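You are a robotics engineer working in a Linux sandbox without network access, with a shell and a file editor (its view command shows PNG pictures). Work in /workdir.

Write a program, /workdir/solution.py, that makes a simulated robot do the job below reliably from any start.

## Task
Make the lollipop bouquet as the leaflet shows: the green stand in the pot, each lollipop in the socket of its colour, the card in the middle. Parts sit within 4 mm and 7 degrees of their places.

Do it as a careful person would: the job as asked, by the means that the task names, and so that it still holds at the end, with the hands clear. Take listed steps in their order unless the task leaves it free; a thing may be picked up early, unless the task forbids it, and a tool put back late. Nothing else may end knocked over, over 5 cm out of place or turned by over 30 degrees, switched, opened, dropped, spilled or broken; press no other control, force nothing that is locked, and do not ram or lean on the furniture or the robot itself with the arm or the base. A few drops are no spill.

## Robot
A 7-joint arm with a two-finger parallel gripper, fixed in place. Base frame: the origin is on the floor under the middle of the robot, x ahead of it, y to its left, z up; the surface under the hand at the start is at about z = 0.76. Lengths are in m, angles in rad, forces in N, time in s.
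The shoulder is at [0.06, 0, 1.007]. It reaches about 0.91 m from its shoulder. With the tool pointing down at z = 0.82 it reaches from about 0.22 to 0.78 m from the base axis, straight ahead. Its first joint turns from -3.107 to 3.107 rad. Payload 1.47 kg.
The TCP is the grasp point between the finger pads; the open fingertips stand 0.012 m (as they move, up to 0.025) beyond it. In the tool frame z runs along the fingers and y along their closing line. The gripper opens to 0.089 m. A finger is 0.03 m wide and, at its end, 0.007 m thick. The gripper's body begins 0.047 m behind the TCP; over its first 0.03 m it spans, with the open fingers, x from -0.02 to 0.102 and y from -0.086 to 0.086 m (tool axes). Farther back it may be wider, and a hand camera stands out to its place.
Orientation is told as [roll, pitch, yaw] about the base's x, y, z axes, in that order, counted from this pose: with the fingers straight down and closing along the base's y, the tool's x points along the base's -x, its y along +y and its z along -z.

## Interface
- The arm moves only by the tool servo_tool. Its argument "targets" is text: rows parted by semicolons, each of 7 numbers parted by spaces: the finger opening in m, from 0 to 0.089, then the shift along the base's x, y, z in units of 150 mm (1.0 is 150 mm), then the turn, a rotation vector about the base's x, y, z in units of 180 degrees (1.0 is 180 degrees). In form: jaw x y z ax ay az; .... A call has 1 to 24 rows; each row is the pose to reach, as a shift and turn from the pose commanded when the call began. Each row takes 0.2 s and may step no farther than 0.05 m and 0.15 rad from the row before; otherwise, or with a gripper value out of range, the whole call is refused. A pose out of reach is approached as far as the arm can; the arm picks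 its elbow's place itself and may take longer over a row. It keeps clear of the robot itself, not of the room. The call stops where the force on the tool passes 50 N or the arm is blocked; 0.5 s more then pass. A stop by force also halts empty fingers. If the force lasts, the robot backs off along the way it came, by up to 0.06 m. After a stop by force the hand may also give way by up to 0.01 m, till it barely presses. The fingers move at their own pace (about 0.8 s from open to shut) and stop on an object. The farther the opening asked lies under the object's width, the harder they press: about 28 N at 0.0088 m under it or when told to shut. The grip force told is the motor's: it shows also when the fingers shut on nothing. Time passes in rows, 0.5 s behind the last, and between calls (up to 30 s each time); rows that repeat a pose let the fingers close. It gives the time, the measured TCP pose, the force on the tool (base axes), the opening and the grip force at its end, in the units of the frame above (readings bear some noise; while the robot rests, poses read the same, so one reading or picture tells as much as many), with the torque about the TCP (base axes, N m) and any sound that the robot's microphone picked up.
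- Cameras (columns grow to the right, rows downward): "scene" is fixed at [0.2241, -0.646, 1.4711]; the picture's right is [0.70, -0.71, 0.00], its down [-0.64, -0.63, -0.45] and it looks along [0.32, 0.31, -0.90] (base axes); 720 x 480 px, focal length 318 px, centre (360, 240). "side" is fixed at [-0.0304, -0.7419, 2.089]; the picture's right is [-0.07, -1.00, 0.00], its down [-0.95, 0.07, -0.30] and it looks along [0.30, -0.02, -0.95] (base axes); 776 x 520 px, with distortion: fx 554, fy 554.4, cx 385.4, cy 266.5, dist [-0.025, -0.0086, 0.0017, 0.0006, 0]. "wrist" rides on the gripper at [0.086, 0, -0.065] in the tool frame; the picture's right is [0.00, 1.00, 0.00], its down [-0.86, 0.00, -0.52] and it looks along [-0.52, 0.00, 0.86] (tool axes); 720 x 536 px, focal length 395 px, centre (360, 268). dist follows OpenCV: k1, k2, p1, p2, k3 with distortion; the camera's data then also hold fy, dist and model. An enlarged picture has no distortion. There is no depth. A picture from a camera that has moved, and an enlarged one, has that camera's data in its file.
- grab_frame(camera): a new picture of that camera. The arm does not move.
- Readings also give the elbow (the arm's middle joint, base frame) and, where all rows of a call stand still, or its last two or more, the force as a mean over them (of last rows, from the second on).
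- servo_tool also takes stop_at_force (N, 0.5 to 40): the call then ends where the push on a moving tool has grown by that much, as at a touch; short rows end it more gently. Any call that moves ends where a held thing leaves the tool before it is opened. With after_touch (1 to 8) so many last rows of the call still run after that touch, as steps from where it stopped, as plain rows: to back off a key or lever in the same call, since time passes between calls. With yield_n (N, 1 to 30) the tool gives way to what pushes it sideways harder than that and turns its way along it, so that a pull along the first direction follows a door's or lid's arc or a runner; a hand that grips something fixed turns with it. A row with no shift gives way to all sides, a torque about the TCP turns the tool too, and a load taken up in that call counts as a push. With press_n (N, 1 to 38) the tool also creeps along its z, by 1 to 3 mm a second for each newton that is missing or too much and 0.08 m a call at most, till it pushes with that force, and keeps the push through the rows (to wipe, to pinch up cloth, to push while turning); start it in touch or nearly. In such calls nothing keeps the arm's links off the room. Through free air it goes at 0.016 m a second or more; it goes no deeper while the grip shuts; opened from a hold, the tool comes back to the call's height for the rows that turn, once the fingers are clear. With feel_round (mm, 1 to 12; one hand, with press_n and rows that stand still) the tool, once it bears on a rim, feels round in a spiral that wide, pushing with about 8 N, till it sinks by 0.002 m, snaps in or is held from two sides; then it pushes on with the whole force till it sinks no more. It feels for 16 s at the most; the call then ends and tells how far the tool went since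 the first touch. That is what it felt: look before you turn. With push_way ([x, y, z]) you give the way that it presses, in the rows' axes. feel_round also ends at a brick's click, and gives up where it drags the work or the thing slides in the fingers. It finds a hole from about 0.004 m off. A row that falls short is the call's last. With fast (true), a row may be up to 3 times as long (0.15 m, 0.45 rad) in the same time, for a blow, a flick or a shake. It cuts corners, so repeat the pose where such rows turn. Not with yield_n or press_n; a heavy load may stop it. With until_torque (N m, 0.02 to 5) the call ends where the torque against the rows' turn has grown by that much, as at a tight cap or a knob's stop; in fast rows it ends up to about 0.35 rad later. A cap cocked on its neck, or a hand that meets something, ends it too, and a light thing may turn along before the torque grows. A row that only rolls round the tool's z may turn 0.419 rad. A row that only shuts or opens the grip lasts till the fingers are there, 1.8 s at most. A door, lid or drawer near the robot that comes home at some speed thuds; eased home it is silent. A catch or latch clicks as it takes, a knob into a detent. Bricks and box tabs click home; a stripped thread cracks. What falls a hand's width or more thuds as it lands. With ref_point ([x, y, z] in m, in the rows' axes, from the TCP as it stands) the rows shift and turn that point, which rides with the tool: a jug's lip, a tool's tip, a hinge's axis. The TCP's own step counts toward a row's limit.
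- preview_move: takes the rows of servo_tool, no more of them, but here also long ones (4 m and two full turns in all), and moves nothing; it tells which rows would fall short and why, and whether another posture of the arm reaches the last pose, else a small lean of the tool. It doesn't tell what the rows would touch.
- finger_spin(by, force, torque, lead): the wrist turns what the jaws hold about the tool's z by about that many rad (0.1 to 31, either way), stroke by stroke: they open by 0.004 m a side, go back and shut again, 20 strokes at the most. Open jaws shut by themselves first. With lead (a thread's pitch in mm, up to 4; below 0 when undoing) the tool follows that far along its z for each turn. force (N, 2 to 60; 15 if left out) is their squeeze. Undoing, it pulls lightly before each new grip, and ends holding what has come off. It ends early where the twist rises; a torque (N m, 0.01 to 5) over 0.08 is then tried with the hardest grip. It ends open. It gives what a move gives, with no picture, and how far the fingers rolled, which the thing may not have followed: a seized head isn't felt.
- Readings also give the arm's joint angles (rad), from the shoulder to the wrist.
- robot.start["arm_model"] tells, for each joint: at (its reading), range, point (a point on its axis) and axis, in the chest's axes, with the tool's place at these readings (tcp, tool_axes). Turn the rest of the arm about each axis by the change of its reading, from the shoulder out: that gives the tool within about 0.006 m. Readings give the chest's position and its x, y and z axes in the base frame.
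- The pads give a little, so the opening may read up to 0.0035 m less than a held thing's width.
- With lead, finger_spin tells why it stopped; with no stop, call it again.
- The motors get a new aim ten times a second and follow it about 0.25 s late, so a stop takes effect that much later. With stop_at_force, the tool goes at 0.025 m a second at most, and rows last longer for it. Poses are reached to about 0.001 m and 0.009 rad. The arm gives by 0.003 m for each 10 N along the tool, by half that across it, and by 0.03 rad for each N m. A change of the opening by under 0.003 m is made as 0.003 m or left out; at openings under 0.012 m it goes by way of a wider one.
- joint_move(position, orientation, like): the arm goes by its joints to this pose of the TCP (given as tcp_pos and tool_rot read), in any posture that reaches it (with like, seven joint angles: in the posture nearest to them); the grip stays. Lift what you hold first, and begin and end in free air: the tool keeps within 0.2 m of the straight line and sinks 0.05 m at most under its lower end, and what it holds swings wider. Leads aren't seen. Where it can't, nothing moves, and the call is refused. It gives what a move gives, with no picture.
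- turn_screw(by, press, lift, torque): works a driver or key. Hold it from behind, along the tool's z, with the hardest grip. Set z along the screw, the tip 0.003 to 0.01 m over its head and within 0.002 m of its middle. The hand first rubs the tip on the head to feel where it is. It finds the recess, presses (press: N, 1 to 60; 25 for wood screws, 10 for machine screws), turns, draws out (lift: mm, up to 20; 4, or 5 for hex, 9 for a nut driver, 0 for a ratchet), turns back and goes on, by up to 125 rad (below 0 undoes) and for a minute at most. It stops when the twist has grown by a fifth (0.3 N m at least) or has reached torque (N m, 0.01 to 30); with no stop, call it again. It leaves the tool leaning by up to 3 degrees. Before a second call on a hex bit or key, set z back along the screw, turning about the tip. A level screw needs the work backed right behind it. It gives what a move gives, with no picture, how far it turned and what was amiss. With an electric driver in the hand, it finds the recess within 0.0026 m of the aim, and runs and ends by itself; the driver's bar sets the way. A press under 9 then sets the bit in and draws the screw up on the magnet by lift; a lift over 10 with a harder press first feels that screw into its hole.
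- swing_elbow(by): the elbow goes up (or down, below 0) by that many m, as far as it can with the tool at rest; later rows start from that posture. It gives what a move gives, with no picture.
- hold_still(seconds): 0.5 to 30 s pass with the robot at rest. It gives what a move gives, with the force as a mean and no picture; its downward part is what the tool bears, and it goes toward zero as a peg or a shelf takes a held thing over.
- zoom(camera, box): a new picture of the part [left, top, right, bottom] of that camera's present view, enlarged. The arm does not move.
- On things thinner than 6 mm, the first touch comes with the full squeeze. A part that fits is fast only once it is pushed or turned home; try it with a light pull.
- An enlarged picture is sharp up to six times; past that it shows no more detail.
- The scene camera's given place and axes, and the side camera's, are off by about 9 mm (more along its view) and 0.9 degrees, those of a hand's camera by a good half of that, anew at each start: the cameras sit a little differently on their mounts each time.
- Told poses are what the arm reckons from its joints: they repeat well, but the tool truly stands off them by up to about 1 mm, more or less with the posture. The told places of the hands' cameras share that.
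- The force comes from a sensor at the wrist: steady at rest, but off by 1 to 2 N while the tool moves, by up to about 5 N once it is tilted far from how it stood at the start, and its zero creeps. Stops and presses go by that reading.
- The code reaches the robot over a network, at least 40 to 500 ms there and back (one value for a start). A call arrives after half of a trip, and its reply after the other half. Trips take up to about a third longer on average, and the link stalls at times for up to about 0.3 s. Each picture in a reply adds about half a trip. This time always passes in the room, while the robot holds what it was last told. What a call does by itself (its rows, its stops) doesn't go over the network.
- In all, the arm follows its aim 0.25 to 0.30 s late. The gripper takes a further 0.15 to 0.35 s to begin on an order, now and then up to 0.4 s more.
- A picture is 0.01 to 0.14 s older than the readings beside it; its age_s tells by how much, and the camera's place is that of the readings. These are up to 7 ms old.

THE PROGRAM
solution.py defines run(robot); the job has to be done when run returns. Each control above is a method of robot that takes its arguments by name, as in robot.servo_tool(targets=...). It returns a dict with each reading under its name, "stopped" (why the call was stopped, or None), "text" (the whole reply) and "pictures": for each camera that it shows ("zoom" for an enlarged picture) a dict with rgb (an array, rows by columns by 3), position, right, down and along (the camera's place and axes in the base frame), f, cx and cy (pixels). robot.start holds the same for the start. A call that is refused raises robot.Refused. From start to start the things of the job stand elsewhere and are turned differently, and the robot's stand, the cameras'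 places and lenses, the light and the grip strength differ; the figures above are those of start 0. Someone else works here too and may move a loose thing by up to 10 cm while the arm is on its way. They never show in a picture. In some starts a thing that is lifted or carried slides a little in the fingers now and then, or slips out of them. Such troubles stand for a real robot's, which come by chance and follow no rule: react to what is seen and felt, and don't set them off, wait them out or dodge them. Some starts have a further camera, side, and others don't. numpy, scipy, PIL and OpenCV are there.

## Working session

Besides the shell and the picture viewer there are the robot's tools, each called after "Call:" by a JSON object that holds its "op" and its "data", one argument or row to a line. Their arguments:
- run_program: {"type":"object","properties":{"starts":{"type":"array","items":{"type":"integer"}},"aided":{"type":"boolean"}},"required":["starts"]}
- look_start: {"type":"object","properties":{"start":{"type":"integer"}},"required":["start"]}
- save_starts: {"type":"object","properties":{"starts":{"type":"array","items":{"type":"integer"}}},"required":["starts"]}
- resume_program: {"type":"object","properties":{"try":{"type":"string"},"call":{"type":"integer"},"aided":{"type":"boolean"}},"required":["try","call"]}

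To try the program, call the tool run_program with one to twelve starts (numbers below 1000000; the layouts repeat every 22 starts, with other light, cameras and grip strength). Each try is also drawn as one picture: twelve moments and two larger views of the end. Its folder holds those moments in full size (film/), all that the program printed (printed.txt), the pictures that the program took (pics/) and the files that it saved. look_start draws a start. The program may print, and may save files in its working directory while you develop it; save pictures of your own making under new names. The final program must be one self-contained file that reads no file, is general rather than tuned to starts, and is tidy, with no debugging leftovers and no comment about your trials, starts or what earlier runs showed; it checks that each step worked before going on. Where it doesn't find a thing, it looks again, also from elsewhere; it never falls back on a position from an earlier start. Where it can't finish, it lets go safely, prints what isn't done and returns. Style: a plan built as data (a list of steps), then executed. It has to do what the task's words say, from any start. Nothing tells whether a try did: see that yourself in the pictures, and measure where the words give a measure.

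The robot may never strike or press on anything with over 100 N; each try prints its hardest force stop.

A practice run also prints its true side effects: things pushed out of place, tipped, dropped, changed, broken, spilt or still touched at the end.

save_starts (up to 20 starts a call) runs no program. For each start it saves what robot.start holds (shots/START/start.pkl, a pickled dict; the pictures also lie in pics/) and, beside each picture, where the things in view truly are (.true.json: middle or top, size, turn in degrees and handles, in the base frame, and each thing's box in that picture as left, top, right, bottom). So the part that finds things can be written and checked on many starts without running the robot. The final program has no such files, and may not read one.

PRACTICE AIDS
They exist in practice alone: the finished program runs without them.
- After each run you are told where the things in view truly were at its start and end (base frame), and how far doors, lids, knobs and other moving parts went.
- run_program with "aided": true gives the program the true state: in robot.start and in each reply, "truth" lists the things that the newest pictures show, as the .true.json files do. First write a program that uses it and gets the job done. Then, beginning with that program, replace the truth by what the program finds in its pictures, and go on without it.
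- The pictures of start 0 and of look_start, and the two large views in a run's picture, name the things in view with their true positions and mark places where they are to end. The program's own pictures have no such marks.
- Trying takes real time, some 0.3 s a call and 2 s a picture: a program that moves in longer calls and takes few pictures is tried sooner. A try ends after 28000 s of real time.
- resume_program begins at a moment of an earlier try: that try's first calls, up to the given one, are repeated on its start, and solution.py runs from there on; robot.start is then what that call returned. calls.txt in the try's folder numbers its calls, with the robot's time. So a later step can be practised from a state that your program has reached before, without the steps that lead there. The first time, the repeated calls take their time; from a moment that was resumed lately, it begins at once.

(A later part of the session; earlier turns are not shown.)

Call:
{"op": "run_program", "data": {
  "starts": [12,13,14,15,16,17,18,19,20,21]
}}

```text
start 12: the program ran to its end; ended at 904 s after 590 calls; force stops 0; side effects: none; picture: runs/032_start12/film.png
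truly, at the start (base frame, m): pink flower pot middle [0.227, -0.407, 0.802], turned 146.0 degrees; green stand middle [0.13, -0.502, 0.801], turned 62.0 degrees; red lollipop middle [0.607, -0.309, 0.774], turned 37.0 degrees; yellow lollipop middle [0.555, -0.395, 0.777], turned 54.0 degrees; blue lollipop middle [0.431, -0.196, 0.777], turned -67.0 degrees; orange lollipop middle [0.573, -0.155, 0.769], turned 88.0 degrees; purple lollipop middle [0.279, -0.485, 0.778], turned -9.0 degrees; round greeting card middle [0.202, -0.67, 0.867], turned -135.0 degrees; lollipop holder middle [0.463, -0.322, 0.784], turned -135.0 degrees
truly, at the end (base frame, m): pink flower pot middle [0.227, -0.407, 0.802], turned 146.0 degrees; green stand middle [0.227, -0.407, 0.851], turned -124.0 degrees; red lollipop middle [0.191, -0.383, 0.888], turned -117.0 degrees; yellow lollipop middle [0.193, -0.434, 0.888], turned 146.0 degrees; blue lollipop middle [0.242, -0.447, 0.888], turned -40.0 degrees; orange lollipop middle [0.269, -0.405, 0.888], turned -42.0 degrees; purple lollipop middle [0.238, -0.365, 0.888], turned -55.0 degrees; round greeting card middle [0.226, -0.407, 0.917], turned 75.0 degrees; grey work board middle [0.329, -0.456, 0.764], turned -135.0 degrees; lollipop holder middle [0.463, -0.322, 0.784], turned -135.0 degrees
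truly, parts that move: upper blank right front tab turns from 90 (shut) to 0 (open) degrees: -0 at the start, -0 to -0 on the way, -0 at the end; lower blank right front tab turns from 90 (shut) to 0 (open) degrees: -0 at the start, -0 to -0 on the way, -0 at the end; upper blank front wall turns from 90 (shut) to 0 (open) degrees: 0 at the start, 0 to 0 on the way, 0 at the end; lower blank front wall turns from 90 (shut) to 0 (open) degrees: 0 at the start, 0 to 0 on the way, 0 at the end
Trouble with the card in the middle: the card does not go in.
Trouble with the card in the middle: the robot refuses the move.
Trouble while looking around: the robot refuses the move.
Trouble with the card facing the red lollipop: the robot refuses the move.
Trouble while looking around: the robot refuses the move.
Trouble with the card facing the red lollipop: the robot refuses the move.
Trouble while looking around: the robot refuses the move.
Trouble with the card facing the red lollipop: the robot refuses the move.
Trouble while looking around: the robot refuses the move.
Trouble with the card facing the red lollipop: the robot refuses the move.
Trouble while looking around: the robot refuses the move.
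Trouble with the card facing the red lollipop: the robot refuses the move.
Trouble while looking around: the robot refuses the move.
Trouble with the card facing the red lollipop: the robot refuses the move.
Trouble while looking around: the robot refuses the move.
Trouble with the card facing the red lollipop: the robot refuses the move.
Trouble while looking around: the robot refuses the move.
Trouble with the card facing the red lollipop: the robot refuses the move.
Trouble while looking around: the robot refuses the move.
Trouble with the card facing the red lollipop: the robot refuses the move.
Trouble while looking around: the robot refuses the move.
Trouble with the card facing the red lollipop: the robot refuses the move.
Trouble while looking around: the robot refuses the move.
Trouble with the card facing the red lollipop: the robot refuses the move.
Trouble while looking around: the robot refuses the move.
Trouble with the card facing the red lollipop: the robot refuses the move.
Trouble while looking around: the robot refuses the move.
Not done: the card facing the red lollipop.

start 13: the program ran to its end; ended at 472 s after 260 calls; force stops 0; side effects: none; picture: runs/032_start13/film.png
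truly, at the start (base frame, m): pink flower pot middle [0.44, -0.539, 0.802], turned -99.0 degrees; green stand middle [0.243, -0.503, 0.801], turned 164.0 degrees; red lollipop middle [0.765, -0.195, 0.769], turned -159.0 degrees; yellow lollipop middle [0.54, -0.237, 0.778], turned 172.0 degrees; blue lollipop middle [0.366, -0.303, 0.769], turned -16.0 degrees; orange lollipop middle [0.485, -0.249, 0.773], turned 34.0 degrees; purple lollipop middle [0.409, -0.421, 0.778], turned -137.0 degrees; round greeting card middle [0.308, -0.706, 0.867], turned -135.0 degrees; grey work board middle [0.435, -0.491, 0.764], turned -135.0 degrees; lollipop holder middle [0.569, -0.357, 0.784], turned -135.0 degrees
truly, at the end (base frame, m): pink flower pot middle [0.44, -0.539, 0.802], turned -99.0 degrees; green stand middle [0.44, -0.539, 0.851], turned -99.0 degrees; red lollipop middle [0.398, -0.533, 0.888], turned 30.0 degrees; yellow lollipop middle [0.422, -0.578, 0.888], turned 56.0 degrees; blue lollipop middle [0.471, -0.57, 0.888], turned 44.0 degrees; orange lollipop middle [0.478, -0.519, 0.888], turned 163.0 degrees; purple lollipop middle [0.433, -0.497, 0.888], turned -92.0 degrees; round greeting card middle [0.44, -0.54, 0.917], turned -99.0 degrees; grey work board middle [0.435, -0.491, 0.764], turned -135.0 degrees; leaflet middle [0.582, -0.719, 0.893], turned -134.0 degrees; lollipop holder middle [0.569, -0.357, 0.784], turned -135.0 degrees; card holder middle [0.308, -0.704, 0.784], turned -135.0 degrees
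truly, parts that move: upper blank right front tab turns from 90 (shut) to 0 (open) degrees: -0 at the start, -0 to -0 on the way, -0 at the end; lower blank right front tab turns from 90 (shut) to 0 (open) degrees: -0 at the start, -0 to -0 on the way, -0 at the end; upper blank front wall turns from 90 (shut) to 0 (open) degrees: 0 at the start, 0 to 0 on the way, 0 at the end; lower blank front wall turns from 90 (shut) to 0 (open) degrees: 0 at the start, 0 to 0 on the way, 0 at the end
The bouquet is done.

start 14: the program ran to its end; ended at 549 s after 305 calls; force stops 0; side effects: none; picture: runs/032_start14/film.png
truly, at the start (base frame, m): pink flower pot middle [0.247, -0.584, 0.802], turned -134.0 degrees; green stand middle [0.097, -0.686, 0.801], turned 73.0 degrees; red lollipop middle [0.51, -0.366, 0.773], turned -150.0 degrees; yellow lollipop middle [0.425, -0.3, 0.774], turned -39.0 degrees; blue lollipop middle [0.389, -0.532, 0.778], turned 49.0 degrees; orange lollipop middle [0.328, -0.324, 0.773], turned -79.0 degrees; purple lollipop middle [0.29, -0.467, 0.778], turned -2.0 degrees; round greeting card middle [0.162, -0.783, 0.867], turned -134.0 degrees; lollipop holder middle [0.417, -0.43, 0.784], turned -134.0 degrees
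truly, at the end (base frame, m): pink flower pot middle [0.247, -0.584, 0.802], turned -134.0 degrees; green stand middle [0.248, -0.584, 0.851], turned -134.0 degrees; red lollipop middle [0.217, -0.554, 0.888], turned 73.0 degrees; yellow lollipop middle [0.21, -0.605, 0.888], turned 106.0 degrees; blue lollipop middle [0.255, -0.627, 0.888], turned 22.0 degrees; orange lollipop middle [0.291, -0.59, 0.888], turned 24.0 degrees; purple lollipop middle [0.268, -0.546, 0.888], turned -50.0 degrees; round greeting card middle [0.248, -0.585, 0.917], turned -134.0 degrees; grey work board middle [0.285, -0.566, 0.764], turned -134.0 degrees; lollipop holder middle [0.417, -0.43, 0.784], turned -134.0 degrees; leaflet middle [0.461, -0.777, 0.893], turned -137.0 degrees; card holder middle [0.161, -0.782, 0.784], turned -134.0 degrees
truly, parts that move: upper blank right front tab turns from 90 (shut) to 0 (open) degrees: -0 at the start, -0 to -0 on the way, -0 at the end; lower blank right front tab turns from 90 (shut) to 0 (open) degrees: -0 at the start, -0 to -0 on the way, -0 at the end
The bouquet is done.

start 15: the program ran to its end; ended at 655 s after 322 calls; force stops 0; side effects: none; picture: runs/032_start15/film.png
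truly, at the start (base frame, m): pink flower pot middle [0.284, -0.473, 0.802], turned -123.0 degrees; green stand middle [0.205, -0.564, 0.801], turned -125.0 degrees; red lollipop middle [0.532, -0.448, 0.774], turned -133.0 degrees; yellow lollipop middle [0.266, -0.228, 0.76], turned -132.0 degrees; blue lollipop middle [0.34, -0.306, 0.778], turned -38.0 degrees; orange lollipop middle [0.546, -0.281, 0.769], turned 24.0 degrees; purple lollipop middle [0.12, -0.512, 0.778], turned 115.0 degrees; round greeting card middle [0.167, -0.706, 0.867], turned -135.0 degrees; lollipop holder middle [0.428, -0.357, 0.784], turned -135.0 degrees
truly, at the end (base frame, m): pink flower pot middle [0.284, -0.473, 0.802], turned -123.0 degrees; green stand middle [0.284, -0.473, 0.851], turned -123.0 degrees; red lollipop middle [0.249, -0.449, 0.888], turned -67.0 degrees; yellow lollipop middle [0.251, -0.5, 0.888], turned -95.0 degrees; blue lollipop middle [0.3, -0.513, 0.888], turned -78.0 degrees; orange lollipop middle [0.327, -0.47, 0.888], turned 86.0 degrees; purple lollipop middle [0.296, -0.431, 0.888], turned -25.0 degrees; round greeting card middle [0.285, -0.473, 0.917], turned -123.0 degrees; grey work board middle [0.294, -0.491, 0.764], turned -135.0 degrees; lollipop holder middle [0.428, -0.357, 0.784], turned -135.0 degrees; leaflet middle [0.449, -0.717, 0.893], turned -135.0 degrees
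truly, parts that move: upper blank right front tab turns from 90 (shut) to 0 (open) degrees: -0 at the start, -0 to -0 on the way, -0 at the end; lower blank right front tab turns from 90 (shut) to 0 (open) degrees: -0 at the start, -0 to -0 on the way, -0 at the end; upper blank front wall turns from 90 (shut) to 0 (open) degrees: 0 at the start, 0 to 0 on the way, 0 at the end
Trouble with the orange lollipop in its socket: the orange lollipop left the fingers.
The bouquet is done.

start 16: the program ran to its end; ended at 0 s after 0 calls; force stops 0; side effects: none; picture: runs/032_start16/film.png
truly, at the start (base frame, m): pink flower pot middle [0.453, -0.479, 0.802], turned 149.0 degrees; green stand middle [0.18, -0.646, 0.801], turned -137.0 degrees; red lollipop middle [0.411, -0.395, 0.778], turned 82.0 degrees; yellow lollipop middle [0.618, -0.173, 0.769], turned 73.0 degrees; blue lollipop middle [0.434, -0.293, 0.795], turned -92.0 degrees; orange lollipop middle [0.311, -0.51, 0.778], turned 92.0 degrees; purple lollipop middle [0.305, -0.367, 0.776], turned -14.0 degrees; round greeting card middle [0.273, -0.67, 0.867], turned -135.0 degrees; card holder middle [0.272, -0.668, 0.784], turned -135.0 degrees
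truly, at the end (base frame, m): pink flower pot middle [0.453, -0.479, 0.802], turned 149.0 degrees; green stand middle [0.18, -0.646, 0.801], turned -137.0 degrees; red lollipop middle [0.411, -0.395, 0.778], turned 82.0 degrees; yellow lollipop middle [0.618, -0.173, 0.769], turned 73.0 degrees; blue lollipop middle [0.434, -0.293, 0.795], turned -92.0 degrees; orange lollipop middle [0.311, -0.51, 0.778], turned 92.0 degrees; purple lollipop middle [0.305, -0.367, 0.776], turned -14.0 degrees; round greeting card middle [0.273, -0.67, 0.867], turned -135.0 degrees; card holder middle [0.272, -0.668, 0.784], turned -135.0 degrees
Stopped: there is no place to look from.
Not done: the green stand in the pot; the red lollipop in its socket; the yellow lollipop in its socket; the blue lollipop in its socket; the orange lollipop in its socket; the purple lollipop in its socket; the card in the middle; the card facing the red lollipop.

start 17: the program ran to its end; ended at 500 s after 281 calls; force stops 0; side effects: none; picture: runs/032_start17/film.png
truly, at the start (base frame, m): pink flower pot middle [0.192, -0.438, 0.802], turned 45.0 degrees; green stand middle [0.278, -0.323, 0.801], turned -55.0 degrees; red lollipop middle [0.319, -0.507, 0.778], turned -18.0 degrees; yellow lollipop middle [0.524, -0.381, 0.778], turned 145.0 degrees; blue lollipop middle [0.163, -0.559, 0.778], turned 75.0 degrees; orange lollipop middle [0.394, -0.449, 0.778], turned 49.0 degrees; purple lollipop middle [0.32, -0.413, 0.795], turned 177.0 degrees; round greeting card middle [0.167, -0.706, 0.867], turned -135.0 degrees; grey work board middle [0.294, -0.491, 0.764], turned -135.0 degrees; card holder middle [0.166, -0.704, 0.784], turned -135.0 degrees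; lollipop holder middle [0.428, -0.357, 0.784], turned -135.0 degrees
truly, at the end (base frame, m): pink flower pot middle [0.192, -0.438, 0.802], turned 45.0 degrees; green stand middle [0.193, -0.439, 0.851], turned -135.0 degrees; red lollipop middle [0.163, -0.408, 0.888], turned -84.0 degrees; yellow lollipop middle [0.155, -0.458, 0.888], turned 59.0 degrees; blue lollipop middle [0.199, -0.481, 0.888], turned 54.0 degrees; orange lollipop middle [0.236, -0.446, 0.888], turned -69.0 degrees; purple lollipop middle [0.213, -0.401, 0.888], turned -164.0 degrees; round greeting card middle [0.193, -0.439, 0.917], turned -136.0 degrees; grey work board middle [0.294, -0.491, 0.764], turned -135.0 degrees; lollipop holder middle [0.428, -0.357, 0.784], turned -135.0 degrees
truly, parts that move: upper blank right front tab turns from 90 (shut) to 0 (open) degrees: -0 at the start, -0 to -0 on the way, -0 at the end
Trouble with the card in the middle: the robot refuses the move.
Trouble while looking around: the robot refuses the move.
The bouquet is done.

start 18: the program ran to its end; ended at 437 s after 264 calls; force stops 0; side effects: none; picture: runs/032_start18/film.png
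truly, at the start (base frame, m): pink flower pot middle [0.429, -0.534, 0.802], turned -141.0 degrees; green stand middle [0.214, -0.648, 0.801], turned -154.0 degrees; red lollipop middle [0.557, -0.248, 0.777], turned -60.0 degrees; yellow lollipop middle [0.396, -0.338, 0.774], turned 98.0 degrees; blue lollipop middle [0.326, -0.441, 0.778], turned -46.0 degrees; orange lollipop middle [0.303, -0.522, 0.778], turned -59.0 degrees; purple lollipop middle [0.466, -0.273, 0.775], turned 176.0 degrees; round greeting card middle [0.308, -0.706, 0.867], turned -135.0 degrees
truly, at the end (base frame, m): pink flower pot middle [0.429, -0.534, 0.802], turned -141.0 degrees; green stand middle [0.429, -0.534, 0.851], turned -141.0 degrees; red lollipop middle [0.402, -0.501, 0.888], turned -106.0 degrees; yellow lollipop middle [0.389, -0.55, 0.888], turned 111.0 degrees; blue lollipop middle [0.431, -0.577, 0.888], turned -20.0 degrees; orange lollipop middle [0.47, -0.546, 0.888], turned 17.0 degrees; purple lollipop middle [0.453, -0.499, 0.888], turned -56.0 degrees; round greeting card middle [0.429, -0.535, 0.917], turned -141.0 degrees; grey work board middle [0.435, -0.491, 0.764], turned -135.0 degrees; leaflet middle [0.59, -0.706, 0.893], turned -135.0 degrees; lollipop holder middle [0.569, -0.357, 0.784], turned -135.0 degrees; card holder middle [0.308, -0.704, 0.784], turned -135.0 degrees
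The bouquet is done.

start 19: the program ran to its end; ended at 590 s after 301 calls; force stops 0; side effects: none; picture: runs/032_start19/film.png
truly, at the start (base frame, m): pink flower pot middle [0.302, -0.548, 0.802], turned 62.0 degrees; green stand middle [0.172, -0.63, 0.801], turned 67.0 degrees; red lollipop middle [0.3, -0.39, 0.776], turned 49.0 degrees; yellow lollipop middle [0.41, -0.3, 0.778], turned -22.0 degrees; blue lollipop middle [0.572, -0.384, 0.776], turned -44.0 degrees; orange lollipop middle [0.223, -0.406, 0.773], turned 93.0 degrees; purple lollipop middle [0.478, -0.559, 0.778], turned 127.0 degrees; round greeting card middle [0.202, -0.741, 0.867], turned -135.0 degrees; lollipop holder middle [0.463, -0.392, 0.784], turned -135.0 degrees; grey work board middle [0.329, -0.527, 0.764], turned -135.0 degrees
truly, at the end (base frame, m): pink flower pot middle [0.302, -0.548, 0.802], turned 62.0 degrees; green stand middle [0.303, -0.548, 0.851], turned -118.0 degrees; red lollipop middle [0.265, -0.528, 0.888], turned 98.0 degrees; yellow lollipop middle [0.273, -0.578, 0.888], turned 98.0 degrees; blue lollipop middle [0.322, -0.586, 0.888], turned 3.0 degrees; orange lollipop middle [0.345, -0.541, 0.888], turned 121.0 degrees; purple lollipop middle [0.31, -0.505, 0.888], turned 159.0 degrees; round greeting card middle [0.303, -0.547, 0.917], turned -118.0 degrees; grey work board middle [0.329, -0.527, 0.764], turned -135.0 degrees; lollipop holder middle [0.463, -0.392, 0.784], turned -135.0 degrees; leaflet middle [0.504, -0.718, 0.893], turned -135.0 degrees; card holder middle [0.202, -0.739, 0.784], turned -135.0 degrees
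truly, parts that move: upper blank right front tab turns from 90 (shut) to 0 (open) degrees: -0 at the start, -0 to -0 on the way, -0 at the end; lower blank right front tab turns from 90 (shut) to 0 (open) degrees: -0 at the start, -0 to -0 on the way, -0 at the end
The bouquet is done.

start 20: the program ran to its end; ended at 860 s after 398 calls; force stops 0; side effects: pop red on the floor; picture: runs/032_start20/film.png
truly, at the start (base frame, m): pink flower pot middle [0.367, -0.521, 0.802], turned 56.0 degrees; green stand middle [0.195, -0.507, 0.801], turned -88.0 degrees; red lollipop middle [0.576, -0.38, 0.775], turned -16.0 degrees; yellow lollipop middle [0.503, -0.457, 0.778], turned -28.0 degrees; blue lollipop middle [0.563, -0.231, 0.769], turned -161.0 degrees; orange lollipop middle [0.228, -0.667, 0.778], turned 115.0 degrees; purple lollipop middle [0.373, -0.365, 0.778], turned -73.0 degrees; round greeting card middle [0.202, -0.741, 0.867], turned -135.0 degrees; grey work board middle [0.329, -0.527, 0.764], turned -135.0 degrees; card holder middle [0.202, -0.739, 0.784], turned -135.0 degrees
truly, at the end (base frame, m): pink flower pot middle [0.367, -0.521, 0.802], turned 56.0 degrees; green stand middle [0.367, -0.521, 0.851], turned -124.0 degrees; red lollipop middle [0.157, -0.724, 0.03], turned -16.0 degrees; yellow lollipop middle [0.333, -0.548, 0.888], turned -6.0 degrees; blue lollipop middle [0.382, -0.562, 0.888], turned -111.0 degrees; orange lollipop middle [0.41, -0.52, 0.888], turned -38.0 degrees; purple lollipop middle [0.379, -0.48, 0.888], turned -86.0 degrees; round greeting card middle [0.202, -0.741, 0.867], turned -135.0 degrees; grey work board middle [0.329, -0.527, 0.764], turned -135.0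 degrees; lollipop holder middle [0.463, -0.392, 0.784], turned -135.0 degrees; leaflet middle [0.513, -0.725, 0.893], turned -132.0 degrees
truly, parts that move: upper blank right front tab turns from 90 (shut) to 0 (open) degrees: -0 at the start, -0 to -0 on the way, -0 at the end; lower blank right front tab turns from 90 (shut) to 0 (open) degrees: -0 at the start, -0 to -0 on the way, -0 at the end
Trouble with the green stand in the pot: the stand left the fingers.
Trouble with the red lollipop in its socket: a move was stopped.
Trouble while looking around: the red lollipop was not found.
Trouble with the red lollipop in its socket: the red lollipop was not found.
Trouble while looking around: the red lollipop was not found.
Trouble with the red lollipop in its socket: the red lollipop was not found.
Trouble while looking around: the red lollipop was not found.
Trouble with the red lollipop in its socket: the red lollipop was not found.
Trouble while looking around: the red lollipop was not found.
Not done: the red lollipop in its socket; the card in the middle; the card facing the red lollipop.

start 21: the program ran to its end; ended at 507 s after 315 calls; force stops 0; side effects: none; picture: runs/032_start21/film.png
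truly, at the start (base frame, m): pink flower pot middle [0.326, -0.541, 0.802], turned -108.0 degrees; green stand middle [0.128, -0.605, 0.801], turned 61.0 degrees; red lollipop middle [0.425, -0.238, 0.779], turned -85.0 degrees; yellow lollipop middle [0.36, -0.352, 0.778], turned 128.0 degrees; blue lollipop middle [0.433, -0.242, 0.776], turned -55.0 degrees; orange lollipop middle [0.592, -0.414, 0.776], turned -32.0 degrees; purple lollipop middle [0.232, -0.446, 0.774], turned -148.0 degrees; round greeting card middle [0.202, -0.741, 0.867], turned -135.0 degrees; grey work board middle [0.329, -0.527, 0.764], turned -135.0 degrees; card holder middle [0.202, -0.739, 0.784], turned -135.0 degrees
truly, at the end (base frame, m): pink flower pot middle [0.326, -0.541, 0.802], turned -108.0 degrees; green stand middle [0.326, -0.542, 0.851], turned -108.0 degrees; red lollipop middle [0.285, -0.528, 0.888], turned 81.0 degrees; yellow lollipop middle [0.301, -0.576, 0.888], turned 60.0 degrees; blue lollipop middle [0.351, -0.577, 0.888], turned 20.0 degrees; orange lollipop middle [0.367, -0.528, 0.888], turned -164.0 degrees; purple lollipop middle [0.327, -0.499, 0.888], turned 135.0 degrees; round greeting card middle [0.326, -0.542, 0.917], turned -108.0 degrees; grey work board middle [0.329, -0.527, 0.764], turned -135.0 degrees; lollipop holder middle [0.463, -0.392, 0.784], turned -135.0 degrees; leaflet middle [0.484, -0.753, 0.893], turned -135.0 degrees; card holder middle [0.202, -0.738, 0.784], turned -135.0 degrees
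truly, parts that move: upper blank right front tab turns from 90 (shut) to 0 (open) degrees: -0 at the start, -0 to -0 on the way, -0 at the end; lower blank right front tab turns from 90 (shut) to 0 (open) degrees: -0 at the start, -0 to -0 on the way, -0 at the end
Trouble with the red lollipop in its socket: the robot refuses the move.
The bouquet is done.
```

```bash
cd /workdir; ls; ls src dev; wc -l src/*; ls runs 2>/dev/null | tail -20
```

```text
dev
pics
runs
shots
solution.py
src
src_bak_020
src_bak_025
src_bak_027
src_bak_032
start0
dev:
b1.py
bad.pkl
band.py
base.py
cal.pkl
cases.pkl
crop.py
dbg1.py
dbg2.py
devlog.py
e1.py
e10.py
e11.py
e12.py
e13.py
e14.py
e15.py
e16.py
e17.py
e18.py
e19.py
e2.py
e20.py
e21.py
e22.py
e23.py
e24.py
e25.py
e26.py
e27.py
e28.py
e29.py
e3.py
e30.py
e31.py
e4.py
e5.py
e6.py
e7.py
e8.py
e9.py
ed.py
final.py
g1.py
g1b.py
g2.py
gen.py
geo.py
h1.py
h2.py
h3.py
hook_card.py
hsv.py
ih.py
lib.py
mk.sh
mont.py
p1.py
p2.py
p3.py
p4.py
p5.py
p6.py
p7.py
probe_tip.py
rv.py
sum.py
sum.sh
sv.py
t1.py
t10.py
t11.py
t12.py
t13.py
t14.py
t15.py
t16.py
t17.py
t18.py
t19.py
t2.py
t20.py
t21.py
t22.py
t23.py
t24.py
t25.py
t26.py
t27.py
t28.py
t29.py
t3.py
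t30.py
t31.py
t32.py
t4.py
t5.py
t6.py
t7.py
t8.py
t9.py
tcard.py
tcov.py
tfind.py
topv.py
tplan.py
worlds.pkl

src:
m0_head.py
m1_geom.py
m2_parts.py
m3_kin.py
m4_view.py
m5_fit.py
m5b_models.py
m6_find.py
m7_arm.py
m8_plan.py
m9_bench.py
m9b_work.py
    15 src/m0_head.py
   201 src/m1_geom.py
    79 src/m2_parts.py
   102 src/m3_kin.py
   130 src/m4_view.py
   167 src/m5_fit.py
   104 src/m5b_models.py
   221 src/m6_find.py
   142 src/m7_arm.py
   335 src/m8_plan.py
   177 src/m9_bench.py
   367 src/m9b_work.py
  2040 total
030_start117
030_start118
030_start120
030_start121
030_start135
030_start141
030_start88
030_start93
030_start94
031_start141
032_start12
032_start13
032_start14
032_start15
032_start16
032_start17
032_start18
032_start19
032_start20
032_start21
```

```bash
cd /workdir; cat src/m0_head* src/m1_geom* src/m2_parts* src/m3_kin*
```

```text
"""Builds the lollipop bouquet: the stand into the pot, each lollipop into its socket, the card into the middle.

The hand camera tours the table, and models of the things are fitted to the edges in its pictures. For each part a
planner picks a grasp that suits both the taking and the placing. Hand and part are aimed by sight and set down by feel.
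PLAN, at the end of the file, lists the steps; each is tried until its check holds. Lengths are in metres.
"""
import copy
import itertools
from collections import defaultdict, namedtuple
from functools import cached_property, lru_cache

import cv2
import numpy as np
from scipy.ndimage import gaussian_filter1d
from scipy.spatial.transform import Rotation


# ---------------------------------------------------------------- geometry

X, Y, Z = np.eye(3)


def norm(v):
    return np.linalg.norm(v, axis=-1)


def unit(v):
    v = np.asarray(v, float)
    return v / np.maximum(norm(v), 1e-12)[..., None]


def spin(vector):
    return Rotation.from_rotvec(vector).as_matrix()


def turn_between(start, end):
    """The rotation vector that takes one rotation matrix to another."""
    return Rotation.from_matrix(end @ np.swapaxes(start, -1, -2)).as_rotvec()


def angle(a, b):
    return np.arccos(np.clip(unit(a) @ unit(b), -1, 1))


def heading(azimuth, elevation=0.0):
    azimuth, elevation = np.broadcast_arrays(azimuth, elevation)
    flat = np.cos(elevation)
    return np.stack([flat * np.cos(azimuth), flat * np.sin(azimuth), np.sin(elevation)], -1)


def frame(place=(0, 0, 0), axes=np.eye(3)):
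    """A pose, or many poses, as 4 x 4 matrices."""
    pose = np.zeros(np.shape(axes)[:-2] + (4, 4))
    pose[..., :3, :3], pose[..., :3, 3], pose[..., 3, 3] = axes, place, 1
    return pose


def upright(place, yaw):
    return frame(place, spin(yaw * Z))


def yaw_of(pose):
    return np.arctan2(pose[1, 0], pose[0, 0])


def along(place, z, x=(0.31, 0.83, 0.46)):
    """A frame with the given z axis and its x axis as near to x as can be."""
    z = unit(z)
    y = unit(np.cross(z, x))
    return frame(place, np.array([np.cross(y, z), y, z]).T)


def shifted(pose, shift):
    pose = np.array(pose)
    pose[..., :3, 3] += shift
    return pose


def between(start, end, step, turn):
    """Poses from start to end on the straight way, at most a step and a turn apart."""
    shift, vector = end[:3, 3] - start[:3, 3], turn_between(start[:3, :3], end[:3, :3])
    shares = span(0, 1, 1 / max(norm(shift) / step, norm(vector) / turn, 1))
    return np.array([frame(start[:3, 3] + share * shift, spin(share * vector) @ start[:3, :3]) for share in shares])


def inverse(pose):
    return np.linalg.inv(pose)


def put(pose, points):
    """Points from the frame (or from each of many frames) into its parent frame."""
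    points = np.asarray(points, float)
    if pose.ndim == 2:
        return points @ pose[:3, :3].T + pose[:3, 3]
    return points @ np.swapaxes(pose[..., :3, :3], -1, -2) + pose[..., None, :3, 3]


def local(pose, points):
    return (points - pose[:3, 3]) @ pose[:3, :3]


def grid(*axes):
    return np.stack(np.meshgrid(*axes, indexing="ij"), -1).reshape(-1, len(axes))


def span(low, high, step):
    return np.linspace(low, high, int(np.ceil((high - low) / step - 1e-9)) + 1)


def climb(rate, low, high, count=2500, rounds=12):
    """Rows of values between low and high that rate well, the best first; found by varying the best ones so far."""
    chance = np.random.default_rng(0)
    rows = chance.uniform(low, high, (count, len(low)))
    for _ in range(rounds):
        best = rows[np.argsort(-rate(rows))[:count // 50]]
        shape = (10, *best.shape)
        noise = chance.normal(size=shape) * 0.25 * 10 ** chance.uniform(-1.5, 0, shape)
        rows = np.vstack([best, *np.clip(best + noise * np.subtract(high, low), low, high)])
    return best


class Solid:
    """A box, a cylinder (about its z) or a ball, given by its pose and half sizes."""

    def __init__(self, kind, pose, half):
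        self.kind, self.pose, self.half = kind, pose, np.array(half, float)

    def at(self, pose):
        return Solid(self.kind, pose @ self.pose, self.half)

    def gap(self, points):
        """Signed distance of the points."""
        p = local(self.pose, points)
        if self.kind == "ball":
            return norm(p) - self.half[0]
        if self.kind == "cylinder":
            over = [np.hypot(p[..., 0], p[..., 1]) - self.half[0], np.abs(p[..., 2]) - self.half[2]]
        else:
            over = [np.abs(p[..., k]) - self.half[k] for k in range(3)]
        outside = np.sqrt(sum(np.maximum(d, 0) ** 2 for d in over))
        return outside + np.minimum(np.maximum.reduce(over), 0)

    def line_gap(self, starts, ends):
        """The least signed distance along each segment."""
        low, high = np.zeros(len(starts)), np.ones(len(starts))
        for _ in range(12):
            middle = (low + high) / 2
            gaps = self.gap(starts + (middle + [[-1e-4], [1e-4]])[..., None] * (ends - starts))
            rising = gaps[1] > gaps[0]
            low, high = np.where(rising, low, middle), np.where(rising, middle, high)
        return gaps.min(0)

    def beads(self, step):
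        """Rows of (x, y, z, radius): small balls that trace the solid's surface."""
        hx, _, hz = self.half
        if self.kind == "ball":
            points, radius = np.zeros((1, 3)), hx
        elif self.kind == "cylinder" and hz > hx:
            points, radius = np.outer(span(hx - hz, hz - hx, step), Z), hx
        elif self.kind == "cylinder":
            rings = grid(span(0, 2 * np.pi, step / hx), [hx - hz, hx / 2, 0])
            points, radius = heading(rings[:, 0]) * rings[:, 1:], hz
        else:
            points, radius = grid(*(span(-h, h, step) for h in self.half)), 0.0
            points = points[(np.abs(points) > self.half - 1e-9).any(1)]
        return np.c_[put(self.pose, points), np.full(len(points), radius)]


def box(xs, ys, zs):
    ends = np.sort(np.array([xs, ys, zs], float))
    return Solid("box", frame(ends.mean(1)), (ends[:, 1] - ends[:, 0]) / 2)


def cylinder(a, b, radius):
    a, b = np.asarray(a, float), np.asarray(b, float)
    return Solid("cylinder", along((a + b) / 2, b - a), [radius, radius, norm(b - a) / 2])


def ball(centre, radius):
    return Solid("ball", frame(centre), [radius] * 3)


def beads_of(solids, step=0.005):
    return np.vstack([solid.beads(step) for solid in solids])


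def gaps_to(poses, beads, solids, enough=0.05):
    """For each solid and each pose, how far the beads that ride on the pose stay from the solid (enough at most)."""
    poses = np.asarray(poses).reshape(-1, 4, 4)
    gaps = np.full((len(solids), len(poses)), enough)
    middle = beads[:, :3].mean(0)
    reach = (norm(beads[:, :3] - middle) + beads[:, 3]).max()
    middles, points = put(poses, middle[None])[:, 0], put(poses, beads[:, :3])
    for row, solid in zip(gaps, solids):
        near = solid.gap(middles) - reach < enough
        if near.any():
            row[near] = (solid.gap(points[near]) - beads[:, 3]).min(1, initial=enough)
    return gaps


def clearance(poses, beads, solids, enough=0.05):
    """For each pose, the least of these gaps."""
    return gaps_to(poses, beads, solids, enough).min(0, initial=enough)


def hidden(eye, points, solids, margin):
    """Which points have their line of sight pass within the margin of a solid."""
    starts = points + 0.002 * unit(eye - points)
    middle = points.mean(0)
    spread = norm(points - middle).max()
    result = np.zeros(len(points), bool)
    sight = np.linspace(middle, eye, 24)
    for solid in solids:
        if solid.gap(sight).min() < spread + norm(sight[1] - sight[0]):
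            result |= solid.line_gap(starts, eye) < margin
    return result


# ---------------------------------------------------------------- the hand

CAMERA_AT = np.array([0.086, 0.0, -0.065])
CAMERA_LOOKS = unit([-0.516, 0.0, 0.856])
WIDE_OPEN = 0.0885
NO_LOAD = np.zeros((0, 4))


def fingertip(opening):
    """How far the fingertips stand beyond the TCP; the fingers swing on 55 mm links."""
    return np.sqrt(0.055 ** 2 - (opening / 2 - 0.009) ** 2) - 0.030


def finger_solids(opening):
    y, z = opening / 2, fingertip(opening)
    solids = []
    for side in (1, -1):
        solids += [box((-0.0158, 0.0158), (side * y, side * (y + 0.007)), (z - 0.040, z)),
                   box((-0.009, 0.009), (side * y, side * (y + 0.0135)), (z - 0.040, z - 0.006)),
                   box((-0.016, 0.016), (side * y, side * (y + 0.019)), (z - 0.055, z - 0.038)),
                   box((-0.012, 0.012), (side * y, side * (y + 0.035)), (z - 0.066, z - 0.050)),
                   box((-0.010, 0.010), (side * y, side * (0.061 + 0.64 * y)), (-0.090, z - 0.060))]
    return solids


@lru_cache(None)
def hand_beads(opening):
    """Beads on the fingertips, on the rest of the fingers and on the rest of the hand, in the tool frame."""
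    body = [box((-0.021, 0.021), (-0.050, 0.050), (-0.075, -0.047)),
            box((-0.038, 0.038), (-0.050, 0.050), (-0.150, -0.075)),
            box((-0.053, -0.030), (-0.022, 0.022), (-0.112, -0.066)),
            box((0.066, 0.112), (-0.016, 0.016), (-0.095, -0.047)),
            cylinder((0.03, 0, -0.125), (0.09, 0, -0.08), 0.010),
            cylinder((0, -0.055, -0.165), (0, 0.055, -0.165), 0.012)]
    fingers = finger_solids(opening)
    blades = beads_of(fingers[0:2] + fingers[5:7], 0.0055)
    tip = blades[:, 2] > fingertip(opening) - 0.0061
    return blades[tip], blades[~tip], beads_of(fingers[2:5] + fingers[7:] + body, 0.013)


# ---------------------------------------------------------------- the workplace

# The board's frame lies in the middle of its top, with y away from the robot. The table's frame lies near it.
BOARD_TOP = 0.769
BOARD = box((-0.300, 0.300), (-0.145, 0.145), (-0.030, 0))
TABLE = box((-1.200, 0.430), (-0.195, 0.900), (-0.060, -0.009))
GIFTS = box((-0.387, -0.222), (0.163, 0.520), (-0.009, 0.130))
GIFTS_CORE = box((-0.370, -0.232), (0.175, 0.520), (-0.060, 0.110))
CLUTTER = box((-1.200, 0.430), (0.300, 0.900), (-0.009, 0.130))
LEAFLET_LEAN = frame((0, 0, -0.009), spin(-0.525 * X))
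LEAFLET = box((-0.215, 0.215), (-0.003, 0.100), (0, 0.310)).at(LEAFLET_LEAN)
HOLDER = box((-0.085, 0.085), (-0.052, 0.052), (0, 0.030))
CARD_HOLDER = box((-0.030, 0.030), (-0.025, 0.025), (0, 0.030))


# ---------------------------------------------------------------- the parts, each in its own frame

POT_RIM, POT_FLOOR = 0.066, 0.050
POT = [box((-0.049, 0.049), (-0.049, 0.049), (0, POT_FLOOR))] + [
    box((0.043, 0.049), (-0.049, 0.049), (POT_FLOOR, POT_RIM)).at(upright((0, 0, 0), k * np.pi / 2)) for k in range(4)]

# A socket's frame lies in its mouth, with z into the hole.
COLOURS = ("red", "yellow", "blue", "orange", "purple")
SOCKETS = {colour: along(0.0328 * heading(azimuth) + 0.0388 * Z, -heading(azimuth, np.radians(74)), heading(azimuth))
           for colour, azimuth in zip(COLOURS, np.radians(np.arange(-90, 270, 72)))}
POST = along(0.064 * Z, -Z, X)
SOCKET_DEPTH, POST_DEPTH = 0.032, 0.0585
PLATE = box((-0.0425, 0.0425), (-0.0425, 0.0425), (0, 0.006))
STAND = [PLATE, cylinder((0, 0, 0), 0.058 * Z, 0.009).at(POST),
         *(cylinder((0, 0, 0), 0.034 * Z, 0.0062).at(socket) for socket in SOCKETS.values())]

# Lollipop and card have their frame in the middle of head and disc, with z along the stick.
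HEAD, STICK = 0.015, 0.112
LOLLIPOP = [ball((0, 0, 0), HEAD), cylinder(0.029 * Z, STICK * Z, 0.00225),
            cylinder(0.014 * Z, 0.024 * Z, 0.0038), cylinder(0.023 * Z, 0.029 * Z, 0.006)]
DISC, CARD_STICK = 0.030, 0.155
CARD = [cylinder(-0.002 * Y, 0.002 * Y, DISC), cylinder(0.028 * Z, CARD_STICK * Z, 0.0029)]


# ---------------------------------------------------------------- the arm

class Kinematics:
    """Forward and inverse kinematics for many postures at once, from the robot's own arm model."""

    def __init__(self, start):
        model = start["arm_model"]
        chest = frame(start["chest position"], np.array(start["chest axes"]).T)
        self.zero = np.array(model["at"])
        self.points = put(chest, model["point"])
        self.axes = unit(np.array(model["axis"]) @ chest[:3, :3].T)
        self.tool = chest @ along(model["tcp"], model["tool_axes"][2], model["tool_axes"][0])
        self.cross = np.array([np.cross(axis, np.eye(3)).T for axis in self.axes])
        self.shoulder = self.points[0]
        low, high = np.array(model["range"]).T
        self.low, self.high = low + 0.12, high - 0.12
        self.low[[1, 3, 5]], self.high[[1, 3, 5]] = (-0.8, 0.6, -1.2), (1.6, 2.68, 2.6)
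        elbow, wrist, flange = self.points[[3, 4, 6]]
        bend = wrist + self.axes[4] * ((elbow - wrist) @ self.axes[4])
        knee = flange + self.axes[6] * ((wrist - flange) @ self.axes[6])
        self.limbs = [(3, np.c_[np.linspace(bend, wrist, 9)[:-1], np.full(8, 0.065)]),
                      (4, np.c_[wrist + np.outer([-0.04, 0, 0.04], self.axes[5]), np.full(3, 0.055)]),
                      (5, np.c_[np.linspace(knee, flange, 5), np.full(5, 0.048)])]

    def links(self, joints):
        """How each link has moved from the model's posture: (n, 7, 4, 4)."""
        change = (np.reshape(joints, (-1, 7)) - self.zero)[..., None, None]
        axes = np.eye(3) + np.sin(change) * self.cross + (1 - np.cos(change)) * (self.cross @ self.cross)
        moves = np.zeros(axes.shape[:2] + (4, 4))
        moves[..., :3, :3], moves[..., 3, 3] = axes, 1
        moves[..., :3, 3] = self.points - (axes @ self.points[..., None])[..., 0]
        for k in range(1, 7):
            moves[:, k] = moves[:, k - 1] @ moves[:, k]
        return moves

    def forward(self, joints):
        return self.links(joints)[:, 6] @ self.tool

    def drift(self, joints, errors):
        """How the hand stands off its told pose if the joints' readings have these errors."""
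        true, told = self.forward([joints + errors, joints])
        return true @ inverse(told)

    def rates(self, moves):
        """The tool's shift and (scaled) turn for each joint: (n, 7, 6)."""
        tools = (moves[:, 6] @ self.tool)[:, None, :3, 3]
        axes = (moves[..., :3, :3] @ self.axes[..., None])[..., 0]
        points = (moves[..., :3, :3] @ self.points[..., None])[..., 0] + moves[..., :3, 3]
        return np.concatenate([np.cross(axes, tools - points), 0.25 * axes], -1)

    def solve(self, poses, joints, swivel=None):
        """Joint angles from the given ones on that reach the poses, and their merit (below zero: none).

        With a swivel, the spare freedom is used to bring the third joint near it and the fifth near zero."""
        poses = np.asarray(poses).reshape(-1, 4, 4)
        joints = np.array(np.broadcast_to(joints, (len(poses), 7)))
        settle = 0 if swivel is None else 18
        for count in range(settle + 13):
            moves = self.links(joints)
            tools, rates = moves[:, 6] @ self.tool, self.rates(moves)
            miss = np.c_[poses[:, :3, 3] - tools[:, :3, 3],
                         0.25 * turn_between(tools[:, :3, :3], poses[:, :3, :3])]
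            normal = np.swapaxes(rates, 1, 2) @ rates + 2e-5 * np.eye(6)
            if count == settle + 12 or (count >= settle and np.abs(miss).max() < 2e-5):
                break
            wish = np.zeros_like(joints)
            if count < settle:
                wish[:, 2], wish[:, 4] = 0.9 * (swivel - joints[:, 2]), -0.5 * joints[:, 4]
            rest = miss - (wish[:, None] @ rates)[:, 0]
            step = wish + (rates @ np.linalg.solve(normal, rest[..., None]))[..., 0]
            joints += step / np.maximum(1, np.abs(step).max(1, keepdims=True) / 0.5)
            joints[:, 3] = np.clip(joints[:, 3], 0.5, 3.1)
        if swivel is not None:
            joints[:, 6] = (joints[:, 6] + np.pi) % (2 * np.pi) - np.pi
        room = np.minimum(joints - self.low, self.high - joints).min(-1)
        ease = 12 * (np.sqrt(np.linalg.eigvalsh(normal)[:, 0]) - 0.012)
        apart = 5 * (norm(poses[:, :2, 3] - self.shoulder[:2]) - 0.25)
        return joints, np.where(norm(miss) < 3e-4, np.min([room, ease, apart], 0), -1.0)

    def postures(self, poses):
        """An elbow-up posture for each pose, and its merit (below zero where there is none)."""
        poses = np.asarray(poses).reshape(-1, 4, 4)
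        best, merit = np.zeros((len(poses), 7)), np.full(len(poses), -1.0)
        wrists = put(poses, [[0, 0, -0.25]])[:, 0] - self.shoulder
        for swivel in (0.0, 0.8, -0.8):
            todo = np.flatnonzero((merit < 0.2) & (norm(wrists) < 0.73))
            if not len(todo):
                break
            seeds = np.tile([0, 0.3, swivel, 1.5, 0, 1.2, 0], (len(todo), 1))
            seeds[:, 0] = np.arctan2(wrists[todo, 1], wrists[todo, 0]) - 0.7 * swivel
            seeds[:, 6] = -turn_between(self.forward(seeds)[:, :3, :3], poses[todo, :3, :3])[:, 2]
            joints, value = self.solve(poses[todo], seeds, swivel)
            value *= 0.7 if swivel else 1
            better = value > merit[todo]
            best[todo[better]], merit[todo[better]] = joints[better], value[better]
        return best, merit

    def gaps_to(self, joints, solids):
        moves = self.links(joints)
        return np.min([gaps_to(moves[:, link], beads, solids) for link, beads in self.limbs], 0)
```

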